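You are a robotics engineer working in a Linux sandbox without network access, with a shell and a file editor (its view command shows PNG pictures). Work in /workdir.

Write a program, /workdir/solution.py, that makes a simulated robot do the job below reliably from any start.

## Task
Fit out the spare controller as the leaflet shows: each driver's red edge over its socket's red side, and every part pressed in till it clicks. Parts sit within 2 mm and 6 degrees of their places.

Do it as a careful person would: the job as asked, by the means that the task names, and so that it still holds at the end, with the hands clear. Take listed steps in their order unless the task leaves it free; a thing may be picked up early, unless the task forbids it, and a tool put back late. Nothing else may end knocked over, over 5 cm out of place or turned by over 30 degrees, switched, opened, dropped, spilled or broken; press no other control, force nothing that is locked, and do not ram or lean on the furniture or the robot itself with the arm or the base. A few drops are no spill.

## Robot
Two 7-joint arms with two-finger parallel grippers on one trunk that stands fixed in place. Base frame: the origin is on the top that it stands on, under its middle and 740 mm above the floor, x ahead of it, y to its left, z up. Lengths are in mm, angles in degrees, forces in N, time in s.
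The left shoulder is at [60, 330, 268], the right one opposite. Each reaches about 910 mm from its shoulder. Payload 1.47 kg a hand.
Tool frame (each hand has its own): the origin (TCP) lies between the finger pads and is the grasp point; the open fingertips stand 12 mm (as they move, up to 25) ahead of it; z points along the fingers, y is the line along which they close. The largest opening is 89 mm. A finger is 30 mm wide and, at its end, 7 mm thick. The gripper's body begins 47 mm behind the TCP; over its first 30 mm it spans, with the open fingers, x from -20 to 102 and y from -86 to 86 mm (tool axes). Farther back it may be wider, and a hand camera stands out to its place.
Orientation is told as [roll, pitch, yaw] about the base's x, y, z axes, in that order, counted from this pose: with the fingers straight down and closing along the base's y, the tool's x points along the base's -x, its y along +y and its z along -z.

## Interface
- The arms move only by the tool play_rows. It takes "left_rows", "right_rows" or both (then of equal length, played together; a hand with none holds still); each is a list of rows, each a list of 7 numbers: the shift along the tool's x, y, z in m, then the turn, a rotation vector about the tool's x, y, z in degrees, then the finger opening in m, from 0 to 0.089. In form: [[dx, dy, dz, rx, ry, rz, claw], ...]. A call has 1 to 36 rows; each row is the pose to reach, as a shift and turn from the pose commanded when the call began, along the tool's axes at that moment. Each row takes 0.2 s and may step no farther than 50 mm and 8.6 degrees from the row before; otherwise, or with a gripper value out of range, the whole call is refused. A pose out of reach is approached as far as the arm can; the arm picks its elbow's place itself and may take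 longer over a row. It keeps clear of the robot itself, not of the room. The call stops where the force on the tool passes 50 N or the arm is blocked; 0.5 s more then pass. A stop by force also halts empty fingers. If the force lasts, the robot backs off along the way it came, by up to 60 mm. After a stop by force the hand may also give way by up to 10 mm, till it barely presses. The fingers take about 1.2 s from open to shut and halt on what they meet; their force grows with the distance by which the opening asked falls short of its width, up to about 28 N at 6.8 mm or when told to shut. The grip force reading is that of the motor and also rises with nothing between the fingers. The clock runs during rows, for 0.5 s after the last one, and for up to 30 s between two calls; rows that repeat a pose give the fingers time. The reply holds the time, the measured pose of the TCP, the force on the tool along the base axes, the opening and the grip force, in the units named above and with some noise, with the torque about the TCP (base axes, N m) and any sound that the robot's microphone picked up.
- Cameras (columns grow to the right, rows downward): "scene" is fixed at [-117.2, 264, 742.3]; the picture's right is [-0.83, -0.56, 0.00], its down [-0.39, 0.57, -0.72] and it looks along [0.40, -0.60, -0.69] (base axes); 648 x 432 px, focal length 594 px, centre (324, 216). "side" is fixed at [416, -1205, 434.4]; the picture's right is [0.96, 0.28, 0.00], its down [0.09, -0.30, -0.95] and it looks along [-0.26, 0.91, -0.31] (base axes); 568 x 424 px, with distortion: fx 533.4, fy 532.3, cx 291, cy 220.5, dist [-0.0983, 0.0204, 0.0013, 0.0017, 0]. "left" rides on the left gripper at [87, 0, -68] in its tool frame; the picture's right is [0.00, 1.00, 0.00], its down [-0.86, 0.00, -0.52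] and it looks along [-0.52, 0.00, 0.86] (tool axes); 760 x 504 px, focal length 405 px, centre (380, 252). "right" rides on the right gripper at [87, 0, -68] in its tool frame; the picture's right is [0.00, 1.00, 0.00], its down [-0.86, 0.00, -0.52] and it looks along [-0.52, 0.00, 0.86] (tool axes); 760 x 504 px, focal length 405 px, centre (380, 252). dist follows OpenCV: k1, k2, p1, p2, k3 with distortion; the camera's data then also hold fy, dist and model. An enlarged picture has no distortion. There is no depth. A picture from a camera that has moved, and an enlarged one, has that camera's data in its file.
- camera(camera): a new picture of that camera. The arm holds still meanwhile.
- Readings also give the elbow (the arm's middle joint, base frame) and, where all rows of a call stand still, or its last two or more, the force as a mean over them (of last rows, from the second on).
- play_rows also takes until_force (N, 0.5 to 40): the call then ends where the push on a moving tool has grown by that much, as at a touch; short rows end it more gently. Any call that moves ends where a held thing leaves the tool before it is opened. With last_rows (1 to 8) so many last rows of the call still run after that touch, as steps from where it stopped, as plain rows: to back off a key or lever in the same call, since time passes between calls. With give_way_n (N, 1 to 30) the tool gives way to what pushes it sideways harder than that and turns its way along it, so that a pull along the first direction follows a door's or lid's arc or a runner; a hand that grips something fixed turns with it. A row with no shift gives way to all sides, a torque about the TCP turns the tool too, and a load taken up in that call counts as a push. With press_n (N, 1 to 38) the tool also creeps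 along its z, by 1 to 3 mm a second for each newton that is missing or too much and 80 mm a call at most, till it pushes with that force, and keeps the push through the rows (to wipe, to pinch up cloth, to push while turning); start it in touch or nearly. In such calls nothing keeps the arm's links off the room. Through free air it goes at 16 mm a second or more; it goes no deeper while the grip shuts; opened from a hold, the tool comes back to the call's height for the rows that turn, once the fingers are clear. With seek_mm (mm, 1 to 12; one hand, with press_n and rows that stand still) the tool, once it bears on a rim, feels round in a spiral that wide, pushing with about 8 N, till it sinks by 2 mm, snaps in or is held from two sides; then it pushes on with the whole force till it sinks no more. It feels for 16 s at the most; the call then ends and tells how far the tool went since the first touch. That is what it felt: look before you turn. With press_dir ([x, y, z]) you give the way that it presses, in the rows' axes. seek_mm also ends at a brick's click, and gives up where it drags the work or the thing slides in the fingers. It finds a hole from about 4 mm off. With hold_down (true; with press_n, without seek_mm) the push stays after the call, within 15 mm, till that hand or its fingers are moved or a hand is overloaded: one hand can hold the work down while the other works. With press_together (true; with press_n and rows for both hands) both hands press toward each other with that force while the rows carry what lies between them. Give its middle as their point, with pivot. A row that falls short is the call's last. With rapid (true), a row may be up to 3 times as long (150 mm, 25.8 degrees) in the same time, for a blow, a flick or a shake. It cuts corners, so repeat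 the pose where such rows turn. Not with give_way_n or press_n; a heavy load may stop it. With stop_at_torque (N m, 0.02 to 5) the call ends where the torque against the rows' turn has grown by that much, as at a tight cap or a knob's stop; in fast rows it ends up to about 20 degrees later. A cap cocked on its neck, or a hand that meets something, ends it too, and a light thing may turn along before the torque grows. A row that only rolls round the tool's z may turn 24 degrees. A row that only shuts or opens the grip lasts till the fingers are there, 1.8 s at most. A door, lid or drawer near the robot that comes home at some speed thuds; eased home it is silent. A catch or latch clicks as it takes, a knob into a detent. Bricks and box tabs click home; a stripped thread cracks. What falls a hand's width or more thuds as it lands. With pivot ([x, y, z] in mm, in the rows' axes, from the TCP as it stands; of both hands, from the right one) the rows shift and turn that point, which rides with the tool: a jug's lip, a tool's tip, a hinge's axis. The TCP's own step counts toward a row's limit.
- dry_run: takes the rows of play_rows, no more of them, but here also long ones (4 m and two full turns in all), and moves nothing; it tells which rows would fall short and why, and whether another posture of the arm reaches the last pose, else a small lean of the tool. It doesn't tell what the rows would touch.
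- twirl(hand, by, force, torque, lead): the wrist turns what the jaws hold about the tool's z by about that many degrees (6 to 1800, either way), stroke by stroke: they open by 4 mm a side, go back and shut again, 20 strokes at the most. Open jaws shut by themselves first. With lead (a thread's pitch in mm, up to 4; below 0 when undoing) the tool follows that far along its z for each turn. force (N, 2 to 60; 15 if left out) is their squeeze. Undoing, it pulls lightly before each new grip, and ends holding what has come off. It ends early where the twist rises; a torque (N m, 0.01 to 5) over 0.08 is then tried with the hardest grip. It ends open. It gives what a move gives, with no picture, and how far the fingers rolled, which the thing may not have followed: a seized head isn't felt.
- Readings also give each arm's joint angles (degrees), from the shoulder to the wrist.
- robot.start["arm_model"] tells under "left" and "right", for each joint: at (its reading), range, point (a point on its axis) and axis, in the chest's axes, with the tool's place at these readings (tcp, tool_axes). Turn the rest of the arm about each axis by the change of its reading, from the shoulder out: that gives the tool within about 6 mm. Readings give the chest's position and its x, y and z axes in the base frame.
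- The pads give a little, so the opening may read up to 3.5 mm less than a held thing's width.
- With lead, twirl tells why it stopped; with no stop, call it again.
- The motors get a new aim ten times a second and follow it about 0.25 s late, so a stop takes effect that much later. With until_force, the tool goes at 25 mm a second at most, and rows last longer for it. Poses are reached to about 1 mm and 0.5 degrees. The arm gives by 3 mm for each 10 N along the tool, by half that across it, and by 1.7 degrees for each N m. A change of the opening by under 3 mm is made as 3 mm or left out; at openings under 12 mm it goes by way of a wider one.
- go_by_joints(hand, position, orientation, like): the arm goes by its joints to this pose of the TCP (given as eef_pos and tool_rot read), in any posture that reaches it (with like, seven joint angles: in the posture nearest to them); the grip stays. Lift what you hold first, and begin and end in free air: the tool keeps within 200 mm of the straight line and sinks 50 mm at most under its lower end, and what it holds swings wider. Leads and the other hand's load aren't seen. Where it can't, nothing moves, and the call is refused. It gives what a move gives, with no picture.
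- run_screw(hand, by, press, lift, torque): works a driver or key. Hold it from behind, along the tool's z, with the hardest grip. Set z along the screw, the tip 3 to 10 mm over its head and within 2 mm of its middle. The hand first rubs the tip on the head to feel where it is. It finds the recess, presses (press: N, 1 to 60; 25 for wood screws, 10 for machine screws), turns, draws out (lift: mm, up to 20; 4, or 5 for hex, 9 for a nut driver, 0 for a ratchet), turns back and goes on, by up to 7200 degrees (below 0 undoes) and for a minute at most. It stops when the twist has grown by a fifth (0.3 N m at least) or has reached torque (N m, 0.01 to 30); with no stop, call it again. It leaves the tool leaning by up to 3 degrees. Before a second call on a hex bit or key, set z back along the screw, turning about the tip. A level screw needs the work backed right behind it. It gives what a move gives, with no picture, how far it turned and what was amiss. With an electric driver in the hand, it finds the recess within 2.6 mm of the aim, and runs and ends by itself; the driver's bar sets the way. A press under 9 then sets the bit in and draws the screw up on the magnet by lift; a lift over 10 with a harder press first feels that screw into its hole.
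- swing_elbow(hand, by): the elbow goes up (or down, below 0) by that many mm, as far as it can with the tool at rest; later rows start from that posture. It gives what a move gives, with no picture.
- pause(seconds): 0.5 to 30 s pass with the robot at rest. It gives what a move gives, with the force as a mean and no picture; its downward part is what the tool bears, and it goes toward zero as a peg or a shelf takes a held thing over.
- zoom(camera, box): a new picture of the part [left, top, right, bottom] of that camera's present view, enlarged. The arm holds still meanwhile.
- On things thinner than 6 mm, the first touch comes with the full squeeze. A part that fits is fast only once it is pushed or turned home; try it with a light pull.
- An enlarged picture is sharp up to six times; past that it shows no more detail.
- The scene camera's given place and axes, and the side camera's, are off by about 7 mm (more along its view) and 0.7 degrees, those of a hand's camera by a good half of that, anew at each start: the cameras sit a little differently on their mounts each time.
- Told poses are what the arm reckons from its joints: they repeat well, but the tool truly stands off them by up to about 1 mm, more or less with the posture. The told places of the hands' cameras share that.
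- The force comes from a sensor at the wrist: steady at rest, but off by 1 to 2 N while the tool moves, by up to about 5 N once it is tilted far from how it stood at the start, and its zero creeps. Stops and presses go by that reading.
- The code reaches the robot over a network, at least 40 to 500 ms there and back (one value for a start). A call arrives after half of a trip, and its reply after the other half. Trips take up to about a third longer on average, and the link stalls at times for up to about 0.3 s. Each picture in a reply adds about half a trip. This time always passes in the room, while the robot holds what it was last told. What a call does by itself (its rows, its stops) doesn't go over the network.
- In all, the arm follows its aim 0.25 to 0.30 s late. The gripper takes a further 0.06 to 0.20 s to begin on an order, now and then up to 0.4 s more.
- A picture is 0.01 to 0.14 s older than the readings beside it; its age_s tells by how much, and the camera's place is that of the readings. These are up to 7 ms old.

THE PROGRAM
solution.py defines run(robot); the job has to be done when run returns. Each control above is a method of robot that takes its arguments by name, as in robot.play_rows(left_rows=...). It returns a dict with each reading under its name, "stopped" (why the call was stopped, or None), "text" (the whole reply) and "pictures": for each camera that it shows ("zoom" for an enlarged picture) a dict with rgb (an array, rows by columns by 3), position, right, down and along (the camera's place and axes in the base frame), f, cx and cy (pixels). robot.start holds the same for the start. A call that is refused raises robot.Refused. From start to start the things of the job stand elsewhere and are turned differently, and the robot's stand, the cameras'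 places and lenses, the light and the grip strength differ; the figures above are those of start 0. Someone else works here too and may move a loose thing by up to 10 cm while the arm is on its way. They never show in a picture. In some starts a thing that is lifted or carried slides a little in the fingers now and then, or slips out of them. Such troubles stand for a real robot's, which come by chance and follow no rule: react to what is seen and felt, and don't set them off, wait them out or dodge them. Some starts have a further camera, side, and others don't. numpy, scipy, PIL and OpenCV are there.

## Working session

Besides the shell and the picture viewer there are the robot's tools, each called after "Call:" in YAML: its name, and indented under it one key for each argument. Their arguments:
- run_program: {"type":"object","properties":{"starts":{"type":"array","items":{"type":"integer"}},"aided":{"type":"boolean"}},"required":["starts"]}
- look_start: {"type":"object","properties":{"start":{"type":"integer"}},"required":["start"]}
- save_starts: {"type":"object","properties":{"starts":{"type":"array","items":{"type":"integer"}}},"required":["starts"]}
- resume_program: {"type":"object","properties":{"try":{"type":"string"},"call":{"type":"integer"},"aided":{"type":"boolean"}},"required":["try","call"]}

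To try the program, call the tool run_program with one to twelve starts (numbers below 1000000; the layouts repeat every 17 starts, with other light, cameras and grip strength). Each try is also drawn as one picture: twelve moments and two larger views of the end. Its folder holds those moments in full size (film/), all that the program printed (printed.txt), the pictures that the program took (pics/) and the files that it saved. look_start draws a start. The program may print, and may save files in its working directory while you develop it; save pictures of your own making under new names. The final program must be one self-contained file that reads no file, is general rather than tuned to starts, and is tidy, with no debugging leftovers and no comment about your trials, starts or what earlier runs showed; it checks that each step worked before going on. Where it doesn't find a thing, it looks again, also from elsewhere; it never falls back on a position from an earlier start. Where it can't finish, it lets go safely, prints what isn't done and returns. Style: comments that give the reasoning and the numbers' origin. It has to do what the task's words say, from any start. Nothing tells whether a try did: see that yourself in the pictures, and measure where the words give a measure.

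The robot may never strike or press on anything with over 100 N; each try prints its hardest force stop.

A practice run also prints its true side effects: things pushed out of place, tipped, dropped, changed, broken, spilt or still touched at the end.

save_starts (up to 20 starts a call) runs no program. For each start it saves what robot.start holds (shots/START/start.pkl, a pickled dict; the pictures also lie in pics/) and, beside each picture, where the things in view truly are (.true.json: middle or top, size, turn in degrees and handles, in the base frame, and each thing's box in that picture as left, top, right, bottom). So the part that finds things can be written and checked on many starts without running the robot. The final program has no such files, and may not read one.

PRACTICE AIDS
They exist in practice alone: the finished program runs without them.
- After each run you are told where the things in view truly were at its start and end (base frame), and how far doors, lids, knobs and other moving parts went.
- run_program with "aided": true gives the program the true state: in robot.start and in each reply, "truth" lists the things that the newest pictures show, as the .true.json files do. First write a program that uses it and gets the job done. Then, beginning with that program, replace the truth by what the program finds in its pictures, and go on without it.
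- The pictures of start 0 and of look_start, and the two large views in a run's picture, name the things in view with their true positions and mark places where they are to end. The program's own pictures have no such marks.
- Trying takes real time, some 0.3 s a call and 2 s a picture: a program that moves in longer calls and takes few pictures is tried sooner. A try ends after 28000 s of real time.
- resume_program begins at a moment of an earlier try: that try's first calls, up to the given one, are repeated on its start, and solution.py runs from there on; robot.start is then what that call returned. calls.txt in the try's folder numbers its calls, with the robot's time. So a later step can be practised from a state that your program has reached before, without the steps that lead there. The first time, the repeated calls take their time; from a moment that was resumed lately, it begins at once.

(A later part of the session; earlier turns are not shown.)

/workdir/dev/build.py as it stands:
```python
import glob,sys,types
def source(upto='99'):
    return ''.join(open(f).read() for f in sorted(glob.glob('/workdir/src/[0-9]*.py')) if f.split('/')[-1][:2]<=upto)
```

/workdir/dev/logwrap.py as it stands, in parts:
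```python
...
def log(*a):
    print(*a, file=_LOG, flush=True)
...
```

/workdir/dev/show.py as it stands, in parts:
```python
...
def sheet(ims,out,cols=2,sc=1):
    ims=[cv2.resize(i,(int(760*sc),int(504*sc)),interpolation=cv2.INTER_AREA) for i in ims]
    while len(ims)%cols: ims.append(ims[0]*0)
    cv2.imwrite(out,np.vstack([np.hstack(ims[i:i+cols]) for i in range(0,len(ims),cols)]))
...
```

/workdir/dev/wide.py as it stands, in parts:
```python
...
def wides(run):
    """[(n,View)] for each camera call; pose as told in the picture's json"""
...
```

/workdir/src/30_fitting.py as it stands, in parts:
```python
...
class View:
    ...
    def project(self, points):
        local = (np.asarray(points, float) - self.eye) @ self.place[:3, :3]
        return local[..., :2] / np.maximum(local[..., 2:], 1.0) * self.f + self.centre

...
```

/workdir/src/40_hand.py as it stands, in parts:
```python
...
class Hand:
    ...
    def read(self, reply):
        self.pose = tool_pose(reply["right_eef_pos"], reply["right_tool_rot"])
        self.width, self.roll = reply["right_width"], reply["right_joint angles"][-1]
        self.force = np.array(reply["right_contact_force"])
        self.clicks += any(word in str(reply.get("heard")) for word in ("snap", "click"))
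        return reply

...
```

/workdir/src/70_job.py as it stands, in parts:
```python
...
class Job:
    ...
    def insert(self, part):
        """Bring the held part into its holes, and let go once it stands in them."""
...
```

```bash
cd /workdir && sed -n 1,290p src/70_job.py
```

```text
# ---------------------------------------------------------------- the job

SURE = 0.5  # right fits find 0.6 to 0.9 of the edges that they expect, wrong ones less than 0.4
LIKELY = 0.42  # enough for a thing that is known to be there, and may be half hidden
LOOK_RISE = 33.0  # from this far above a grip, the camera sees the whole part in front of the fingers
TABLE_END = -325.0  # along the y of the board, which is screwed down
# Where parts may be put down, in the board's frame. The arm leans far enough for a turn only at y < -535.
END_SPOTS = [(x, y, 0) for y in range(-285, -130, 15) for x in range(-75, 76, 15)]
SIDE_SPOTS = [(x, y, 0) for x in (80, 100) for y in range(-75, 51, 25)]


class Job:
    def __init__(self, robot):
        self.hand = Hand(robot)
        self.parts = [Part(*step) for step in LEAFLET]
        self.board = None
        self.white = None  # the table's colour
        self.carried = None  # the part in the fingers
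        self.held = None  # its pose in the tool frame

    def goal(self, part):
        return self.board @ part.seat

    def things(self, but=None):
        """Shapes and poses of the parts at rest."""
        return [(part.shape, self.goal(part) if part.home else part.place)
                for part in self.parts if part is not but and (part.home or part.place is not None)]

    def scenery(self, but):
        """All that is known to stand on the table, but for one part."""
        stand = [(PEDESTAL, part.stand) for part in self.parts if part.stand is not None]
        return [(BOARD, self.board), (TRAY, self.board), *stand, *self.things(but)]

    def on_table(self, point):
        return apply(inverse(self.board), point)[1] > TABLE_END + 5 and np.linalg.norm((point - COLUMN)[:2]) > 85

    # Looking

    def look_out(self, lookout):
        self.hand.travel([lookout])
        self.hand.jaws(0)  # shut fingers hide only the robot's own foot
        return self.hand.look()

    def find_board(self):
        hand = self.hand
        hand.take_posture(FLIPPED_LEFT)
        hand.jaws(89)
        for lookout in LOOKOUTS:
            hand.travel([lookout])
            if hand.calibrate():
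                break
        for lookout in LOOKOUTS:
            view = self.look_out(lookout)
            self.white = table_colour(view)
            for guesses in board_guesses(view, self.white):
                board, score = locate(hand.zoom(apply(guesses[0], BOARD.corners), 18), BOARD, guesses, 12,
                                      [3, 3, 3, 1, 1, 6], around=[hand.fingers()])
                if score > SURE:
                    self.board = hand.level(board)
                    return
        raise Trouble("the board is not found")

    def survey(self):
        """Find anew all the parts that should still stand as laid out, from as many lookouts as it takes."""
        loose = [part for part in self.parts if not part.home and part.astray is None]
        for part in loose:
            part.place = None
        for lookout in LOOKOUTS:
            view = self.look_out(lookout)
            # Parts rich in edges come first: a plain fuse half fits a driver of its colour.
            for kind in sorted(dict.fromkeys(part.kind for part in loose), key=lambda kind: -len(kind.shape.points)):
                self.search(view, kind, [part for part in loose if part.kind is kind and part.place is None])
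            if all(part.place is not None for part in loose):
                return

    def search(self, view, kind, wanted):
        """Give the wanted parts the places that fit best."""
        taken, fits = [] if kind is BRIDGE else [(BOARD, self.board), *self.things()], []
        for guesses in part_guesses(view, self.white, kind):
            if sum(score > 0.65 for score, _ in fits) >= len(wanted):
                break
            if self.on_table(guesses[0][:3, 3]) and not any(covers(*thing, guesses[0][:3, 3], 3) for thing in taken):
                place, score = self.identify(kind, guesses, 10)
                if score > SURE + 0.3 * wanted[0].missed_at(place[:3, 3], 6):
                    fits.append((score, place))
                    taken.append((kind.shape, place))
        for part, (_, place) in zip(wanted, sorted(fits, key=lambda fit: -fit[0])):
            self.note_upright(part, place, kind.level)
            part.stand = part.place if kind.loose is not kind.shape else None

    def note_upright(self, part, place, level):
        """Either way round fits a part with two like ends; take the way that needs the lesser turn."""
        yaw = yaw_of(self.board) + wrap(yaw_of(place) - yaw_of(self.board), part.kind.period)
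        part.place = pose([*place[:2, 3], level], turn(z=yaw))

    def identify(self, kind, guesses, radius):
        """Pose and support of an upright part near the guesses, from an enlarged picture."""
        view = self.hand.zoom(apply(guesses[0], kind.loose.corners), radius + 6)
        place, score = locate(view, kind.loose, guesses, radius, [3, 3, kind.depth, 0.3, 0.3, 6], around=[self.hand.fingers()])
        return red_way_round([view], kind, place), score

    def examine(self, part, spot):
        """Look for the part, any way up, round a spot."""
        kind = part.kind
        spot = np.array([*spot[:2], 22 if kind is BRIDGE else 12])  # about the height of its middle
        place, score = find_lying(self.hand.look_round(spot, kind is BRIDGE), self.white, kind, spot, self.scenery(part))
        # The bridge's rounded corners fit no box. A part at the pictures' edge shows too little for the support to count.
        least, within = (0.46, 70) if kind is BRIDGE else (0.55, 28)
        if score > least and np.linalg.norm(apply(place, kind.shape.middle) - spot) < within:
            part.place, part.astray = place, apply(place, kind.shape.middle)
            if place[2, 2] > np.cos(np.radians(6)):
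                levels = [level for level in (kind.legs, kind.level) if abs(level - place[2, 3]) < 2]
                self.note_upright(part, place, [*levels, place[2, 3]][0])

    def hunt(self, part):
        """Examine each patch of the part's colour that no known thing explains, the likeliest first."""
        kind = part.kind
        last = (self.goal(part)[:3, 3] if part.astray is None else part.astray)[:2]
        for lookout in LOOKOUTS:
            view = self.look_out(lookout)
            spots = stray_spots(view, self.white, kind, [self.hand.fingers(), *self.scenery(part)])
            spots.sort(key=lambda spot: np.linalg.norm(spot[:2] - last))
            for spot in itertools.islice((s for s in spots if self.on_table(s) and not part.missed_at(s, 10)), 3):
                part.misses.append(spot)
                with contextlib.suppress(OutOfReach):
                    self.examine(part, spot)
                if part.place is not None:
                    return

    def find(self, part):
        if part.place is None and part.astray is None:
            self.survey()
        if part.place is None and part.astray is not None:
            self.examine(part, part.astray)
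        if part.place is None:
            self.hunt(part)
            part.misses = []
        if part.place is None:
            raise Trouble("it is not found")

    def measure(self, part, radius):
        """Fit the held part and the board in one picture, so that the camera's errors drop out between them."""
        hand = self.hand
        place = hand.pose @ self.held
        view = hand.zoom(np.r_[apply(place, part.shape.corners), apply(self.goal(part), part.shape.corners)], 14)
        place, score = find_held(view, part.shape, place, hand.fingers(), radius)
        if score < LIKELY:
            raise Trouble("it is not seen in the fingers")
        self.sight_board(view, [(part.shape, place)])
        self.held = inverse(hand.pose) @ place
        return view

    def sight_board(self, view, around):
        board, score = locate(view, BOARD, [self.board], 4, [2, 2, 2, 0.3, 0.3, 0.5],
                              around=[*around, self.hand.fingers(), *self.things()])
        if score > LIKELY:  # it is screwed down, so the last sighting holds where this one is poor
            self.board = board

    def standing(self, part):
        """How high the part stands above its seat, seen from close by; None if it isn't in its holes."""
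        goal = self.goal(part)
        view = self.hand.zoom(apply(goal, part.shape.corners), 16)
        self.sight_board(view, [(part.shape, goal)])
        goal, around = self.goal(part), [(BOARD, self.board), self.hand.fingers(), *self.things()]
        fits = [refine([view], part.shape, goal @ pose([0, 0, rise]), [0.15, 0.15, 2, 0.5, 0.5, 0.5], around=around,
                       steps=(0.6, 0.4, 0.3)) for rise in np.arange(0, part.kind.legs)]
        scores = [support([view], part.shape, place, around) for place in fits]
        return (inverse(goal) @ fits[np.argmax(scores)])[2, 3] if max(scores) > SURE else None

    # Taking and putting down

    def pick(self, part, goal):
        """Take an upright part in a grip, and with the arm in a posture, that can also bring it to `goal`."""
        hand, kind = self.hand, part.kind
        seen, part.place = part.place, None
        part.failures += 1
        hand.jaws(kind.width + 14)
        # Next to the robot's column the wrist has to lean away from it. The way is tried with some room to spare.
        grips = [kind.grip(lean) for lean in (0, 10, 20, 25)]
        way = [shifted(seen, [0, 0, LOOK_RISE]), seen @ nudge([-4, 0, -2, 0, 0, 4]), seen @ nudge([-4, 0, -2, 0, 0, -4]),
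               raised(seen, CLEAR_LEVEL), raised(goal, CLEAR_LEVEL), shifted(goal, [-2, 0, -8])]
        grip = grips[hand.travel(*[[place @ grip for place in way] for grip in grips])]
        guesses = [seen @ pose(rotation=turn(z=end + off)) for end in range(0, kind.period, 180) for off in (0, -4, 4)]
        place, score = self.identify(kind, guesses, 9)
        if score < SURE:
            part.misses.append(seen[:3, 3])
            raise Trouble("it is no longer where it was seen")
        if gap(place, seen)[1] > 90:
            self.note_upright(part, place, seen[2, 3])
            raise Trouble("its red edge is on the other side")
        place = pose(place[:3, 3], turn(z=yaw_of(place)))
        hand.move(shifted(place @ grip, [0, 0, LOOK_RISE - 5]))
        self.take(part, place, place @ grip, (kind.width - 2, kind.width + 2))

    def take(self, part, place, tool, widths, sound=0.0):
        """Lower the open fingers round the part, shut them and lift it.

        A grip close to the ground goes up to `sound` mm deeper than planned, to feel where that is."""
        hand = self.hand
        part.place = None
        if not hand.move(shifted(tool, [0, 0, -sound]), stride=1.5 if sound else 5, until_force=3 if sound else 5):
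            inside = pinched(apply(place, part.shape.points), hand.pose)
            if not sound or not np.any(inside[:, 2] < fingertips(hand.width) - 2.5):
                raise Trouble("the fingers met something on their way down")
            hand.move(shifted(hand.aim, [0, 0, hand.pose[2, 3] - hand.aim[2, 3] + 0.6]))
        hand.jaws(0)
        if not widths[0] < hand.width < widths[1]:
            raise Trouble("the fingers did not close on it")
        # The pads have centred and squared it; its height and its place along them are as seen.
        strayed = (inverse(hand.pose) @ place - inverse(tool) @ place)[:3, 3] * [1, 0, 1]
        self.carried, self.held = part, squared(part.shape, shifted(inverse(tool) @ place, strayed))
        hand.holding, hand.load = hand.width + 1, apply(self.held, part.shape.corners)
        part.failures, part.firm = 0, False
        hand.move(shifted(hand.aim, [0, 0, 12]), stride=3)

    def let_go(self):
        hand = self.hand
        self.carried.astray, self.carried = apply(hand.pose @ self.held, self.carried.shape.middle), None
        hand.play([between(hand.aim, hand.pose, 0.8)])  # take off the load first
        hand.jaws(hand.width + 9)
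        hand.move(shifted(hand.aim, [0, 0, LOOK_RISE]), stride=10)

    def berths(self, part, rotation):
        """Poses on free pieces of the table for a part turned so, with room for its next grip; nearest the board first."""
        kind, relief = part.kind, Relief(self.scenery(part))
        square = square_rests(kind, pose(rotation=rotation), self.board)[0]
        place, later = (resting(kind.shape, way) for way in (rotation, square))
        lying = square[2, 2] < 0.7
        tool, width = grip_from_side(kind, later) if lying else (later @ kind.grip(), kind.width)
        points, hand = apply(place, kind.shape.points), apply(tool, hand_points(width + 26))
        spots = apply(self.board, END_SPOTS + ([] if lying else SIDE_SPOTS)) * [1, 1, 0]
        for spot in sorted(spots, key=lambda spot: np.linalg.norm(spot - self.board[:3, 3])):
            if ((spot[1] < -535 or not lying) and apply(inverse(self.board), points + spot)[:, 1].min() > TABLE_END + 12
                    and relief.apart(points + spot) > (12 if kind is BRIDGE else 22) and relief.room(hand + spot) > 1):
                yield shifted(place, spot)

    def put_down(self, part, rotations):
        """Lower the held part onto a free piece of the table, turned in the first of these ways that is in reach."""
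        hand, relief = self.hand, Relief(self.scenery(part))
        tools, opened = [], hand_points(hand.width + 9)
        for rotation in rotations:
            options = [place @ inverse(self.held) for place in self.berths(part, rotation)]
            # Leaning fingers may reach the table before the part does.
            options = [shifted(tool, [0, 0, max(0, -apply(tool, opened)[:, 2].min())]) for tool in options]
            tools += [tool for tool in options if relief.room(apply(tool, opened)) > 1][:9:4]
        if not tools:
            raise Trouble("there is no room to put it down")
        hand.travel(*[[shifted(tool, [0, 0, rise]) for rise in (10, -4)] for tool in tools])
        hand.move(shifted(hand.aim, [0, 0, -18]), stride=1.2, until_force=3)
        place = hand.pose @ self.held
        self.let_go()
        if place[2, 2] > 0.9 and part.kind.stands:
            self.note_upright(part, place, part.kind.legs)

    # Righting a fallen part

    def handy(self, part):
        """Whether the part stands upright, facing roughly as it will on the board, with room for the usual grip."""
        place, kind = part.place, part.kind
        hand = apply(place @ kind.grip(), hand_points(kind.width + 14))
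        return (place[2, 2] > 0.999 and abs(wrap(yaw_of(place) - yaw_of(self.board))) < 60 and part.failures < 2
                and Relief(self.scenery(part)).room(hand) > 0)

    def turnable(self, part):
        """Whether the part lies at the table's end, facing the right way, with room for a grip from the side."""
        place, kind = part.place, part.kind
        x, y, _ = apply(place, kind.shape.middle)
        rest = square_rests(kind, place, self.board)[0]
        skew = turn_of(place[:3, :3] @ rest.T)
        if rest[2, 2] > 0.7 or abs(skew[2]) > 12 or np.linalg.norm(skew[:2]) > 20 or not (175 < x < 380 and y < -525):
            return False
        tool, width = grip_from_side(kind, place)
        return (apply(place, kind.shape.points)[:, 2].min() < 2
                and Relief(self.scenery(part)).room(apply(tool, hand_points(width + 14))) > 0)

    def in_holes(self, part):
        off = inverse(self.goal(part)) @ part.place
        return (np.linalg.norm(off[:2, 3]) < 2.5 and off[2, 3] < part.kind.legs - 1 and off[2, 2] > 0.985
                and abs(wrap(yaw_of(off), part.kind.period)) < 8)

    def fetch(self, part):
        """Take the part from above as it lies, and put it down facing the way that its next step needs."""
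        hand, place, relief = self.hand, part.place, Relief(self.scenery(part))
        grips = grips_from_above(part.shape, place, relief)
        rests = square_rests(part.kind, place, self.board)
        makeshifts = [between(place, pose(rotation=rests[0]), 0.5)[:3, :3], place[:3, :3]]
        wanted, others = ([berth for rotation in rotations for berth in itertools.islice(self.berths(part, rotation), 1)]
                          for rotations in (rests, makeshifts))
        part.place = None
        if not grips or not wanted + others:
```

```bash
cd /workdir && sed -n 291,560p src/70_job.py
```

```text
            raise Trouble("the fingers find no room round it")
        grips = grips[min(part.failures, len(grips) - 1):]  # what has just failed would fail again
        part.failures += 1
        if part.astray[1] < -525:
            self.face_end(part.astray)
        # Best is a grip that can also put it down as wanted; else it is turned the rest of the way at a second go.
        tool, opening = self.approach(place, (grips[:4], wanted), (grips[:4], others), (grips[4:12], wanted + others),
                                      (grips, [place]))
        hand.jaws(opening)
        self.take(part, place, tool, (3, opening - 1), sound=0.7)
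        lying = hand.pose @ self.held
        self.put_down(part, [*rests, between(lying, pose(rotation=rests[0]), 0.5)[:3, :3], lying[:3, :3]])

    def approach(self, place, *groups):
        """Go above the first grip that can bring a part from `place` to a berth; each group is grips and berths."""
        for grips, berths in groups:
            plans = list(itertools.product(berths, grips))
            ways = [[shifted(tool, [0, 0, 45]), shifted(tool, [0, 0, -2]), raised(tool, 90), raised(end, 90), end]
                    for berth, (tool, _) in plans for end in [berth @ inverse(place) @ tool]]
            if ways:
                with contextlib.suppress(OutOfReach):
                    return plans[self.hand.travel(*ways)][1]
        raise OutOfReach("it is out of reach")

    def face_end(self, spot):
        """Bring the arm into the posture in which it works at the table's end."""
        over = upright(*spot[:2], 200, 260)
        self.hand.take_posture(PLAIN)
        self.hand.swing(over, SIDEWAYS)

    def turn_up(self, part):
        """Give the part a quarter turn. Standing, it is put down for the usual grip; a fuse can't stand, and stays held."""
        hand, kind, place = self.hand, part.kind, part.place
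        if place[2, 0] < -0.7 and kind.period == 180:
            place = place @ pose(rotation=turn(z=180))  # its x then points to the camera, as in the usual grip
        tool, width = grip_from_side(kind, place)
        part.place = None
        self.face_end(part.astray)
        hand.jaws(width + 14)
        hand.travel([shifted(tool, [0, 0, 45]), shifted(tool, [0, 0, -2])])
        self.take(part, place, tool, (width - 3, width + 3), sound=1.5 if tool[2, 3] < 25 else 0.0)
        tilt = np.degrees(np.arccos(place[2, 2]))
        turned = turn(*-tool[:3, 1] * (90 if tilt > 135 else min(tilt, MOST_TURN))) @ (tool @ self.held)[:3, :3]
        if tilt > 135:
            self.put_down(part, [turned])
        elif kind.stands:
            off = wrap(yaw_of(self.board) - yaw_of(turned), kind.period)
            self.put_down(part, [turn(z=off) @ turned, turned])

    def bring_up(self, part):
        """Get the part ready for the usual grip, or into the fingers, or find it in its holes."""
        for _ in range(8):
            self.find(part)
            if self.in_holes(part) or self.handy(part):
                return
            if part.astray is None:  # seen only from afar so far
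                part.astray, part.place = part.place[:3, 3], None
            elif self.turnable(part):
                self.turn_up(part)
            else:
                self.fetch(part)
            if self.hand.holding:
                return
        raise Trouble("it can't be stood up")

    def make_way(self):
        """The bridge may stand or lie over the board, in the way of the other parts."""
        bridge = self.parts[-1]
        self.find(bridge)
        seats = [part.seat[:3, 3] + [x, 0, 0] for part in self.parts[:-1] if not part.home for x in (-10, 10)]
        if Relief([(bridge.shape, bridge.place)]).apart(apply(self.board, seats)) > 17:
            return
        if self.handy(bridge):
            self.pick(bridge, bridge.place)
            self.put_down(bridge, [turn(z=yaw_of(self.board))])
        else:
            self.bring_up(bridge)

    # Inserting

    def carry_to(self, place):
        """The tool's pose that brings the held part's origin to that of `place`, without turning the tool."""
        return pose(place[:3, 3] - self.hand.pose[:3, :3] @ self.held[:3, 3], self.hand.aim[:3, :3])

    def offset(self, part):
        return inverse(self.goal(part)) @ self.hand.pose @ self.held

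    def hover(self, part):
        """Hold the part square to the board, its legs 12 mm over their holes."""
        hand = self.hand
        above = pose([0, 0, part.kind.legs + 12])
        for _ in range(3):
            self.measure(part, 4)
            if np.linalg.norm(turn_of(self.offset(part)) * [1, 1, 2 if part.kind is BRIDGE else 1]) < 0.8:
                return
            hand.move(self.goal(part) @ above @ inverse(self.held), stride=10)

    def feel(self, part):
        """Rest the legs on the rim of their holes and look.

        A picture tells where along a ray the part is only roughly, but the touch gives its height exactly."""
        hand, kind = self.hand, part.kind
        down, zero = -self.board[:3, 2], hand.force
        hand.move(self.carry_to(self.goal(part) @ pose([0, kind.aside, kind.legs + 5])), stride=10)
        if hand.move(self.carry_to(self.goal(part) @ pose([0, kind.aside, kind.legs - 6])), stride=1.2, until_force=3):
            raise Trouble("its legs did not meet the socket")
        hand.push(down, 0.8, 2.5, zero)
        view = self.measure(part, 1)
        place = hand.pose @ self.held
        ray = place[:3, 3] - view.eye
        excess = self.offset(part)[2, 3] - kind.legs
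        if abs(excess) > 4:
            raise Trouble("it met something other than its socket")
        self.held = inverse(hand.pose) @ shifted(place, ray * excess / (ray @ down))

    def enter(self, part, shift):
        """Lower the legs into their holes and push as hard as the grip allows. Tells whether they went in.

        Legs that found the holes' mouths sink over 1 mm under 7 N; on the rim they don't sink at all."""
        hand, legs = self.hand, part.kind.legs
        down, clicks = -self.board[:3, 2], hand.clicks
        hand.move(shifted(hand.aim, -4 * down))
        hand.move(self.carry_to(self.goal(part) @ pose([shift, 0, legs + 2.5])))
        zero = hand.force
        hand.move(self.carry_to(self.goal(part) @ pose([shift, 0, 1.5])), stride=1, until_force=5)
        # Parts begin to slide between the pads at about 23 N; tight slots yield to less while the part is rocked.
        for force, rock in ((6, 0), (13, 0), (17, 0.7), (20, 0.7), (20, 1.0), (20, 1.0), (20, 1.3), (20, 1.3), (20, 1.3)):
            depth = legs - self.offset(part)[2, 3]
            if force > 6 and depth < 0.6:
                return False
            if rock and depth < 3.2:
                hand.rock(rock)
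            if hand.clicks == clicks:
                hand.push(down, 1.2, force, zero)
            if hand.clicks > clicks:
                hand.play([shifted(hand.aim, 1.5 * down)] * 2)  # the click comes just before the seat
                return True
        rise = self.standing(part) or self.offset(part)[2, 3]  # only a picture tells a slide in the fingers
        return rise < legs - 2.3  # with less in its holes, a part falls over when let go

    def insert(self, part):
        """Bring the held part into its holes, and let go once it stands in them."""
        hand, kind = self.hand, part.kind
        hand.travel([self.goal(part) @ pose([0, 0, rise]) @ inverse(self.held) for rise in (kind.legs + 12, -3)])
        clicks = hand.clicks
        for shift in (0, 0, 0.7, -0.7, 1.4, -1.4, 2.1, -2.1):  # x, across the camera's view, is the least sure
            self.hover(part)
            self.feel(part)
            if self.enter(part, shift):
                part.firm = hand.clicks > clicks
                return self.let_go()
            self.back_off(12)
        raise Trouble("its legs do not go in")

    def back_off(self, by):
        hand = self.hand
        hand.move(shifted(hand.aim, hand.pose[:3, 3] - hand.aim[:3, 3] + [0, 0, by]), stride=5)

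    def press(self, part):
        """Push on the part's top with shut fingertips; a catch takes 35 N at the most."""
        hand, kind = self.hand, part.kind
        over = self.goal(part) @ upright(0, 0, kind.top + fingertips(0))
        down = -self.board[:3, 2]
        hand.jaws(0)
        hand.travel([shifted(over, -10 * down), shifted(over, 8 * down)])
        zero = hand.force
        hand.move(shifted(over, 4 * down), stride=1.5, until_force=4)
        hand.push(down, 1.5, 38, zero)
        if hand.force[2] - zero[2] < 30:
            hand.play([shifted(hand.aim, 1.5 * down)] * 2)  # the click comes just before the seat
        part.firm = True
        hand.move(shifted(over, -12 * down), stride=6)
        hand.move(shifted(self.goal(part) @ kind.grip(), -LOOK_RISE * down))

    def send_home(self, part):
        """Press till the part has clicked or borne the full force, and a picture shows it on its seat."""
        for _ in range(4):
            rise = self.standing(part)
            if rise is None:
                raise Trouble("it is not seen in its holes")
            if rise < 0.7 and part.firm:
                part.home = True
                return
            self.press(part)
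        raise Trouble("it does not go home")

    # The whole job

    def fit(self, part):
        hand = self.hand
        if self.board is None:
            self.find_board()
        self.find(part)
        if part.kind is not BRIDGE:
            self.make_way()
        self.bring_up(part)
        if not hand.holding and self.in_holes(part):
            rise, part.place = (inverse(self.goal(part)) @ part.place)[2, 3], None
            part.home = part.firm and rise < 1
            self.press(part)
        else:
            if not hand.holding:
                self.pick(part, self.goal(part))
            try:
                self.insert(part)
            except Trouble:
                if not hand.holding:
                    raise
                self.back_off(25)  # a second go in the same grip costs less than a new grip
                self.insert(part)
        if not part.home:
            self.send_home(part)

    def regain(self):
        """After a trouble, get the hand clear and empty."""
        hand, part = self.hand, self.carried
        if hand.holding:
            self.back_off(25)
            place = hand.pose @ self.held
            return self.put_down(part, [*square_rests(part.kind, place, self.board), place[:3, :3]])
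        if part is not None:
            part.astray, self.carried = hand.pose[:3, 3], None
        hand.jaws(min(max(hand.width + 5, hand.opening), 89))
        self.back_off(25)

    def abandon(self):
        """Lower what can't be put down properly onto whatever is under it."""
        if not self.hand.holding:
            return self.regain()
        self.hand.move(shifted(self.hand.aim, [0, 0, -self.hand.aim[2, 3]]), stride=3, until_force=3)
        self.let_go()

    def attempt(self, what, step, *arguments):
        """Tells whether a step ran through."""
        try:
            step(*arguments)
        except (Trouble, self.hand.robot.Refused) as trouble:
            print(f"{what}: {trouble}")
            return False
        return True

    def run(self):
        for part in self.parts:
            for _ in range(10):
                if self.attempt(part.name, self.fit, part):
                    break
                for way_out in (self.regain, self.abandon, self.abandon):
                    if self.attempt(part.name, way_out):
                        break
            if not part.home:
                break  # the leaflet's order allows no later step
        self.attempt("drawing back", self.hand.retire)


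def run(robot):
    job = Job(robot)
    job.run()
    left = [part.name for part in job.parts if not part.home]
    print("Not done: " + ", ".join(left) if left else "All ten parts are pressed home.")
```

```bash
cd /workdir && cat dev/trace.py dev/sab2.py dev/lg.sh dev/wide.py dev/show.py; ls runs/032_start32 | head -20
```

```text
import traceback as _tb
_shots=[]
def _fmt(a):
    if isinstance(a,Part): return a.name
    if isinstance(a,Kind): return a.name
    if isinstance(a,np.ndarray) and a.shape==(4,4): return f'{a[:3,3]}{turn_of(a)}'
    if isinstance(a,(View,Shape,list)): return type(a).__name__
    if isinstance(a,float): return f'{a:.2f}'
    return str(a)
def _wrap(cls,name,after=None):
    f=getattr(cls,name)
    def g(self,*a,**k):
        log('>>',name,*map(_fmt,a))
        try: r=f(self,*a,**k)
        except Trouble as e:
            log('<< TROUBLE',name,e); raise
        log('<<',name,_fmt(r),after(self,*a) if after else '')
        return r
    setattr(cls,name,g)
_locate=locate
def locate(view,shape,guesses,radius,*a,**k):
    t=_time.process_time(); p,s=_locate(view,shape,guesses,radius,*a,**k)
    log(f'   locate pic{_spy.npic} n={len(shape.low)} g={len(guesses)} r={radius} -> {_fmt(p)} s={s:.2f} d={p[:3,3]-guesses[0][:3,3]} cpu={_time.process_time()-t:.1f}')
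    _shots.append((_spy.npic,view.f,view.centre,view.place,view.size,shape.low,shape.high,shape.paints,shape.radii,p,s))
    return p,s
_find_lying=find_lying
def find_lying(views,white,kind,spot,known):
    t=_time.process_time(); p,s=_find_lying(views,white,kind,spot,known)
    log(f'   lying pic{_spy.npic} -> {_fmt(p)} tilt={np.degrees(np.arccos(np.clip(p[2,2],-1,1))) if p is not None else -1:.0f} s={s:.2f} cpu={_time.process_time()-t:.1f}')
    if p is not None:
        for v in views: _shots.append((v.n,v.f,v.centre,v.place,v.size,kind.shape.low,kind.shape.high,kind.shape.paints,kind.shape.radii,p,s))
    _lying.append(([(v.n,v.f,v.centre,v.place) for v in views],white,kind.name,spot,[(k.low,k.high,k.paints,k.radii,q) for k,q in known]))
    return p,s
_lying=[]
_find_held=find_held
def find_held(view,shape,expected,fingers,radius):
    p,s=_find_held(view,shape,expected,fingers,radius)
    log(f'   heldfit pic{_spy.npic} s={s:.2f} d={(inverse(expected)@p)[:3,3]}')
    _shots.append((_spy.npic,view.f,view.centre,view.place,view.size,shape.low,shape.high,shape.paints,shape.radii,p,s))
    return p,s
_zoom0=Hand.zoom
def _zoom1(h,*a):
    v=_zoom0(h,*a); v.n=_spy.npic; return v
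Hand.zoom=_zoom1
_off=lambda j,p,*a:'off '+_fmt(j.offset(p))
for _n in [n for n in vars(Job) if not n.startswith('_') and n not in ('goal','things','offset','carry_to','identify','search','sight_board','run','scenery','on_table','note_upright','berths','attempt','in_holes','back_off','look_out','approach','find','bring_up','make_way')]:
    _wrap(Job,_n,_off if _n in ('measure','feel','enter') else (lambda j,p,*a:'held '+_fmt(j.held)) if _n=='take' else (lambda j,p,*a:_fmt(p.place)) if _n=='examine' else None)
_wrap(Hand,'calibrate',lambda h:_fmt(h.lens_on_tool))
_states={}
_init=Job.__init__
def _snap(job,n):
    h=job.hand
    _states[n]=_pickle.dumps(dict(job={k:v for k,v in vars(job).items() if k not in('hand','parts','carried')},carried=job.parts.index(job.carried) if getattr(job,'carried',None) else None,hand={k:v for k,v in vars(h).items() if k not in('robot','lens')},
        lens=(h.lens.f,h.lens.centre,h.lens.size),parts=[{k:v for k,v in vars(p).items() if k not in('kind','shape')} for p in job.parts]))
def _init2(job,robot):
    if 'STATE' in globals():
        st=_pickle.loads(STATE); job.parts=[Part(*s) for s in LEAFLET]; vars(job).update(st['job'])
        for p,d in zip(job.parts,st['parts']): vars(p).update(d)
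        job.carried=None if st['carried'] is None else job.parts[st['carried']]
        h=job.hand=Hand.__new__(Hand); vars(h).update(st['hand']); h.robot=robot
        h.lens=View.__new__(View); h.lens.f,h.lens.centre,h.lens.size=st['lens']
    else: _init(job,robot)
    robot.hook=lambda n:_snap(job,n)
Job.__init__=_init2
_run=run
def run(robot):
    global _spy
    _spy=Spy(robot)
    try: globals().get('experiment',_run)(_spy)
    except Exception:
        log(_tb.format_exc()); print(_tb.format_exc()[-300:])
    _pickle.dump(_states,open('states.pkl','wb'))
    _pickle.dump(_shots,open('fits.pkl','wb')); _pickle.dump(_lying,open('lying.pkl','wb'))
# deliberate drops on the way to the board: DROP = {part index: count}; ONLY = parts to fit
_ins=Job.insert
def _insert(j,part):
    i=j.parts.index(part); h=j.hand
    if DROP.get(i,0)>0:
        DROP[i]-=1
        rng=np.random.default_rng(int(abs(h.robot.start['pictures']['scene']['position'][0])*100)+i)
        target=j.goal(part)@pose([0,0,part.kind.legs+12])@inverse(j.held); level=h.safe_level(h.aim)
        a,b=raised(h.aim,level),raised(target,level)
        h.move(a,stride=20)
        n=int(max(gap(a,b)[0]/20,gap(a,b)[1]/7))+1; k=rng.integers(max(1,n//4),n+1)
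        rows=h.rows([between(a,b,min(s/n,1)) for s in range(1,k+3)])
        for r in rows[max(k-2,0):]: r[6]=(h.holding+5)/1000
        log('SABOTAGE',part.name)
        h.read(h.robot.play_rows(right_rows=rows)); h.aim=h.pose
        h.move(h.aim)
    return _ins(j,part)
Job.insert=_insert
def experiment(robot):
    rng=np.random.default_rng(int(abs(robot.start['pictures']['scene']['position'][1])*100))
    DROP.update({int(rng.integers(0,5)):1,int(rng.integers(5,8)):1,int(rng.choice([8,8,9])):1})
    log('DROPS',DROP); _run(robot)
DROP={}
# sh dev/lg.sh log.txt FROM TO [width]: compact log between two call numbers
awk -v a=$2 -v b=$3 '/^#[0-9]+ /{n=substr($1,2)+0} n>=a&&n<=b' $1 | sed -E "s/ T=\[[^]]*\]//; s/ g=[-0-9.]*//; s/ t=[0-9.]*//; s/ stop=None//; s/\{'right_rows': '([0-9]+)x\.\.\[[^]]*\]'/{\1/; s/\[?\"right joints allow[^\"]*\",? ?\]?//; s/play_rows //; s/right hand would fall short: //; s/every row is in reach/ok/; s/ +/ /g; s/\(right hand\): the force on the tool changed by as much as was asked; the commanded.*/TOUCH/; s/go_by_joints \{[^}]*\}/JOINTS/" | cut -c1-${4:-170}
"""helpers: wide views of a run with the camera pose rebuilt from the log"""
import sys,re; sys.path.insert(0,'/workdir/dev')
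from show import *
import json
def wides(run):
    """[(n,View)] for each camera call; pose as told in the picture's json"""
    calls=[(int(l.split()[0][1:]),l.split()[1]) for l in open(run+'/log.txt') if l.startswith('#') and l.split()[1] in ('zoom','camera')]
    files=sorted((f for f in glob.glob(run+'/pics/*.png') if not f.split('/')[-1].startswith('000')),key=lambda f:int(f.split('/')[-1].split('_')[0]))
    S=pickle.load(open(run+'/states.pkl','rb')); out=[]
    for (n,k),f in zip(calls,files):
        if k=='camera':
            st=pickle.loads(S[n-1]); h=st['hand']; f0,c,_=st['lens']
            out.append((n,View(dict(rgb=cv2.imread(f)[...,::-1],f=f0,cx=c[0]+.5,cy=c[1]+.5),h['pose']@h['lens_on_tool'])))
    return out
"""python3 dev/show.py RUN cols scale pic [pic...] : pictures with the logged fits drawn in (pic<0: bare)"""
import sys,pickle,glob; sys.path.insert(0,'/workdir/dev')
from build import source
exec(source())
np.set_printoptions(precision=2,suppress=True,linewidth=170)
def fits(run):
    out={}
    for n,f,c,place,size,lo,hi,pa,ra,p,s in pickle.load(open(run+'/fits.pkl','rb')):
        out.setdefault(n,[]).append((f,c,place,list(zip(lo,hi,pa,ra)),p,s))
    return out
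def picture(run,n):
    calls=[int(l.split()[0][1:]) for l in open(run+'/log.txt') if l.startswith('#') and l.split()[1] in ('zoom','camera')]
    files=sorted((f for f in glob.glob(run+'/pics/*.png') if not f.split('/')[-1].startswith('000')),key=lambda f:int(f.split('/')[-1].split('_')[0]))
    return cv2.imread(files[calls.index(n)])
def view_of(run,n,F):
    f,c,place=F[n][0][:3]; return View(dict(rgb=picture(run,n)[...,::-1],f=f,cx=c[0]+.5,cy=c[1]+.5),place)
def draw(view,shape,place,around=(),img=None):
    im=view.rgb[...,::-1].copy() if img is None else img
    e=Edges(view,shape,place,around)
    if not len(e.index): return im
    o,w=e.match(view,0.3); t=e.normals[:,::-1]*[1,-1]*e.reach[:,None]*0.6
    for p,d,ww in zip(e.pixels,t,w):
        cv2.line(im,tuple(np.round((p-d)*16).astype(int)),tuple(np.round((p+d)*16).astype(int)),(0,255,0) if ww>0.2 else (255,0,255),1,cv2.LINE_AA,4)
    return im
def sheet(ims,out,cols=2,sc=1):
    ims=[cv2.resize(i,(int(760*sc),int(504*sc)),interpolation=cv2.INTER_AREA) for i in ims]
    while len(ims)%cols: ims.append(ims[0]*0)
    cv2.imwrite(out,np.vstack([np.hstack(ims[i:i+cols]) for i in range(0,len(ims),cols)]))
if __name__=='__main__':
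    run=sys.argv[1]; F=fits(run); ims=[]
    for n in map(int,sys.argv[4:]):
        im=picture(run,abs(n))
        if n in F:
            v=view_of(run,n,F)
            for f,c,place,b,p,s in F[n][:1]: im=draw(v,Shape(b),p,img=im)
        cv2.putText(im,str(abs(n)),(5,22),0,.8,(0,255,255),2); ims.append(im)
    sheet(ims,'/tmp/s.png',int(sys.argv[2]),float(sys.argv[3]))
calls.txt
film
film.png
fits.pkl
log.txt
lying.pkl
pics
printed.txt
solution.py
states.pkl
```

```bash
cd /workdir && cat runs/032_start32/printed.txt | tail -15; grep -n "DROP\|drop\|hunt\|examine\|stray" runs/032_start32/log.txt | head -40 | cut -c1-220
```

```text
gold driver in socket E2: it slipped out of the fingers
gold driver in socket E2: it is not found
gold driver in socket E2: it is not found
gold driver in socket E2: it is not found
gold driver in socket E2: it is not found
gold driver in socket E2: it is not found
gold driver in socket E2: it is not found
gold driver in socket E2: it is not found
gold driver in socket E2: it is not found
gold driver in socket E2: it is not found
Not done: gold driver in socket E2, red fuse in the 10 A holder, blue fuse in the 15 A holder, yellow fuse in the 20 A holder, relay in its socket, fan bridge in its posts
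1:DROPS {4: 1, 7: 1, 8: 1}
359:>> examine gold driver in socket E2 [ 276.2 -462.7   92.9]
371:<< examine None None
372:>> hunt gold driver in socket E2
389:<< hunt None 
396:>> examine gold driver in socket E2 [ 276.2 -462.7   92.9]
408:<< examine None None
409:>> hunt gold driver in socket E2
426:<< hunt None 
433:>> examine gold driver in socket E2 [ 276.2 -462.7   92.9]
445:<< examine None None
446:>> hunt gold driver in socket E2
463:<< hunt None 
470:>> examine gold driver in socket E2 [ 276.2 -462.7   92.9]
482:<< examine None None
483:>> hunt gold driver in socket E2
500:<< hunt None 
507:>> examine gold driver in socket E2 [ 276.2 -462.7   92.9]
519:<< examine None None
520:>> hunt gold driver in socket E2
537:<< hunt None 
544:>> examine gold driver in socket E2 [ 276.2 -462.7   92.9]
556:<< examine None None
557:>> hunt gold driver in socket E2
574:<< hunt None 
581:>> examine gold driver in socket E2 [ 276.2 -462.7   92.9]
593:<< examine None None
594:>> hunt gold driver in socket E2
611:<< hunt None 
618:>> examine gold driver in socket E2 [ 276.2 -462.7   92.9]
630:<< examine None None
631:>> hunt gold driver in socket E2
648:<< hunt None 
655:>> examine gold driver in socket E2 [ 276.2 -462.7   92.9]
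667:<< examine None None
668:>> hunt gold driver in socket E2
685:<< hunt None 
```

```bash
cd /workdir && cat > /tmp/a.py <<'E'
import sys; sys.path.insert(0,'/workdir/dev')
from wide import *
ims=[]
for run,at in (('runs/032_start32',(299,-588,7)),('runs/032_start31',(140,-309,7))):
    W=wides(run); print([n for n,_ in W][:14])
    for n,v in W[-4:]:
        im=v.rgb[...,::-1].copy(); p=v.project(np.array(at,float)); cv2.circle(im,tuple(int(x) for x in p),22,(255,0,255),1); ims.append(im)
sheet(ims,'/tmp/s.png',2,0.8)
E
python3 /tmp/a.py
```

```text
[6, 10, 15, 196, 200, 204, 208, 224, 228, 232, 236, 252, 256, 260]
[6, 10, 15, 154, 158, 170, 174, 193, 197, 201, 205, 224, 228, 232]
```

View /tmp/s.png

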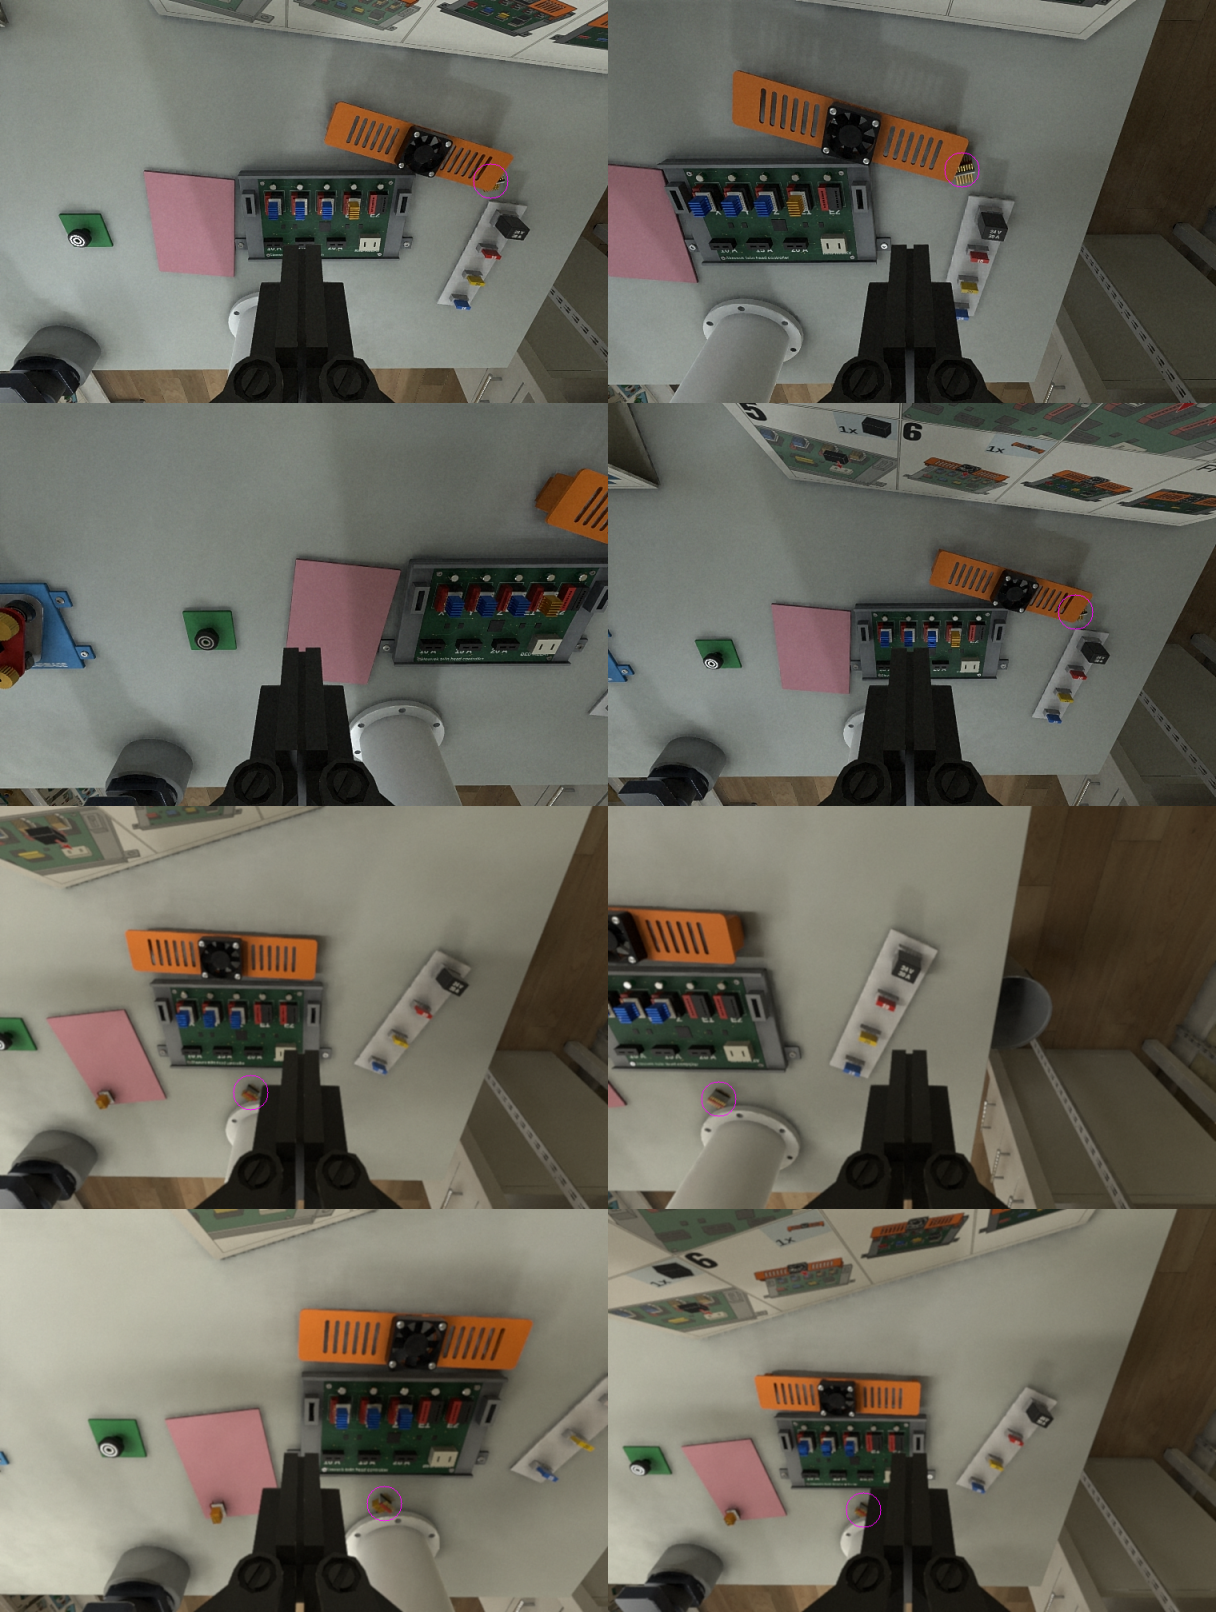

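```bash
cd /workdir && grep -n "lying\|TROUBLE" runs/032_start30/log.txt | head -12 | cut -c1-200; python3 - <<'E'
import re
L=open('/workdir/runs/032_start30/log.txt').read()
print(re.findall(r'lying pic(\d+)',L))
E
```

```text
125:<< TROUBLE fit it slipped out of the fingers
142:   lying pic76 -> None tilt=-1 s=0.00 cpu=0.2
160:   lying pic90 -> [ 262.34 -278.84    9.28][ 97.64 -43.88 -39.04] tilt=104 s=0.86 cpu=13.3
205:   lying pic119 -> [ 217.55 -626.17    8.19][101.49  -8.44  -6.77] tilt=102 s=0.88 cpu=13.0
660:<< TROUBLE fit it slipped out of the fingers
678:   lying pic371 -> None tilt=-1 s=0.00 cpu=0.2
697:   lying pic386 -> [ 213.03 -436.97   14.18][-114.86   18.47  121.36] tilt=87 s=0.80 cpu=3.9
705:<< TROUBLE fetch the fingers find no room round it
706:<< TROUBLE fit the fingers find no room round it
724:   lying pic399 -> [ 212.9  -437.08   14.25][-114.69   18.08  120.61] tilt=87 s=0.80 cpu=4.1
731:<< TROUBLE fetch the fingers find no room round it
732:<< TROUBLE fit the fingers find no room round it
['76', '90', '119', '371', '386', '399', '412', '425', '438', '451', '464', '477', '490']
```

```bash
cd /workdir && grep -n "zoom" runs/032_start30/log.txt | awk -F'#' '{print $2}' | awk '$1>376 && $1<388{print $1}' | tr '\n' ' '; python3 dev/show.py runs/032_start30 2 0.7 -380 -383 386 2>&1 | tail -1
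```

```text
380 383 386 
```

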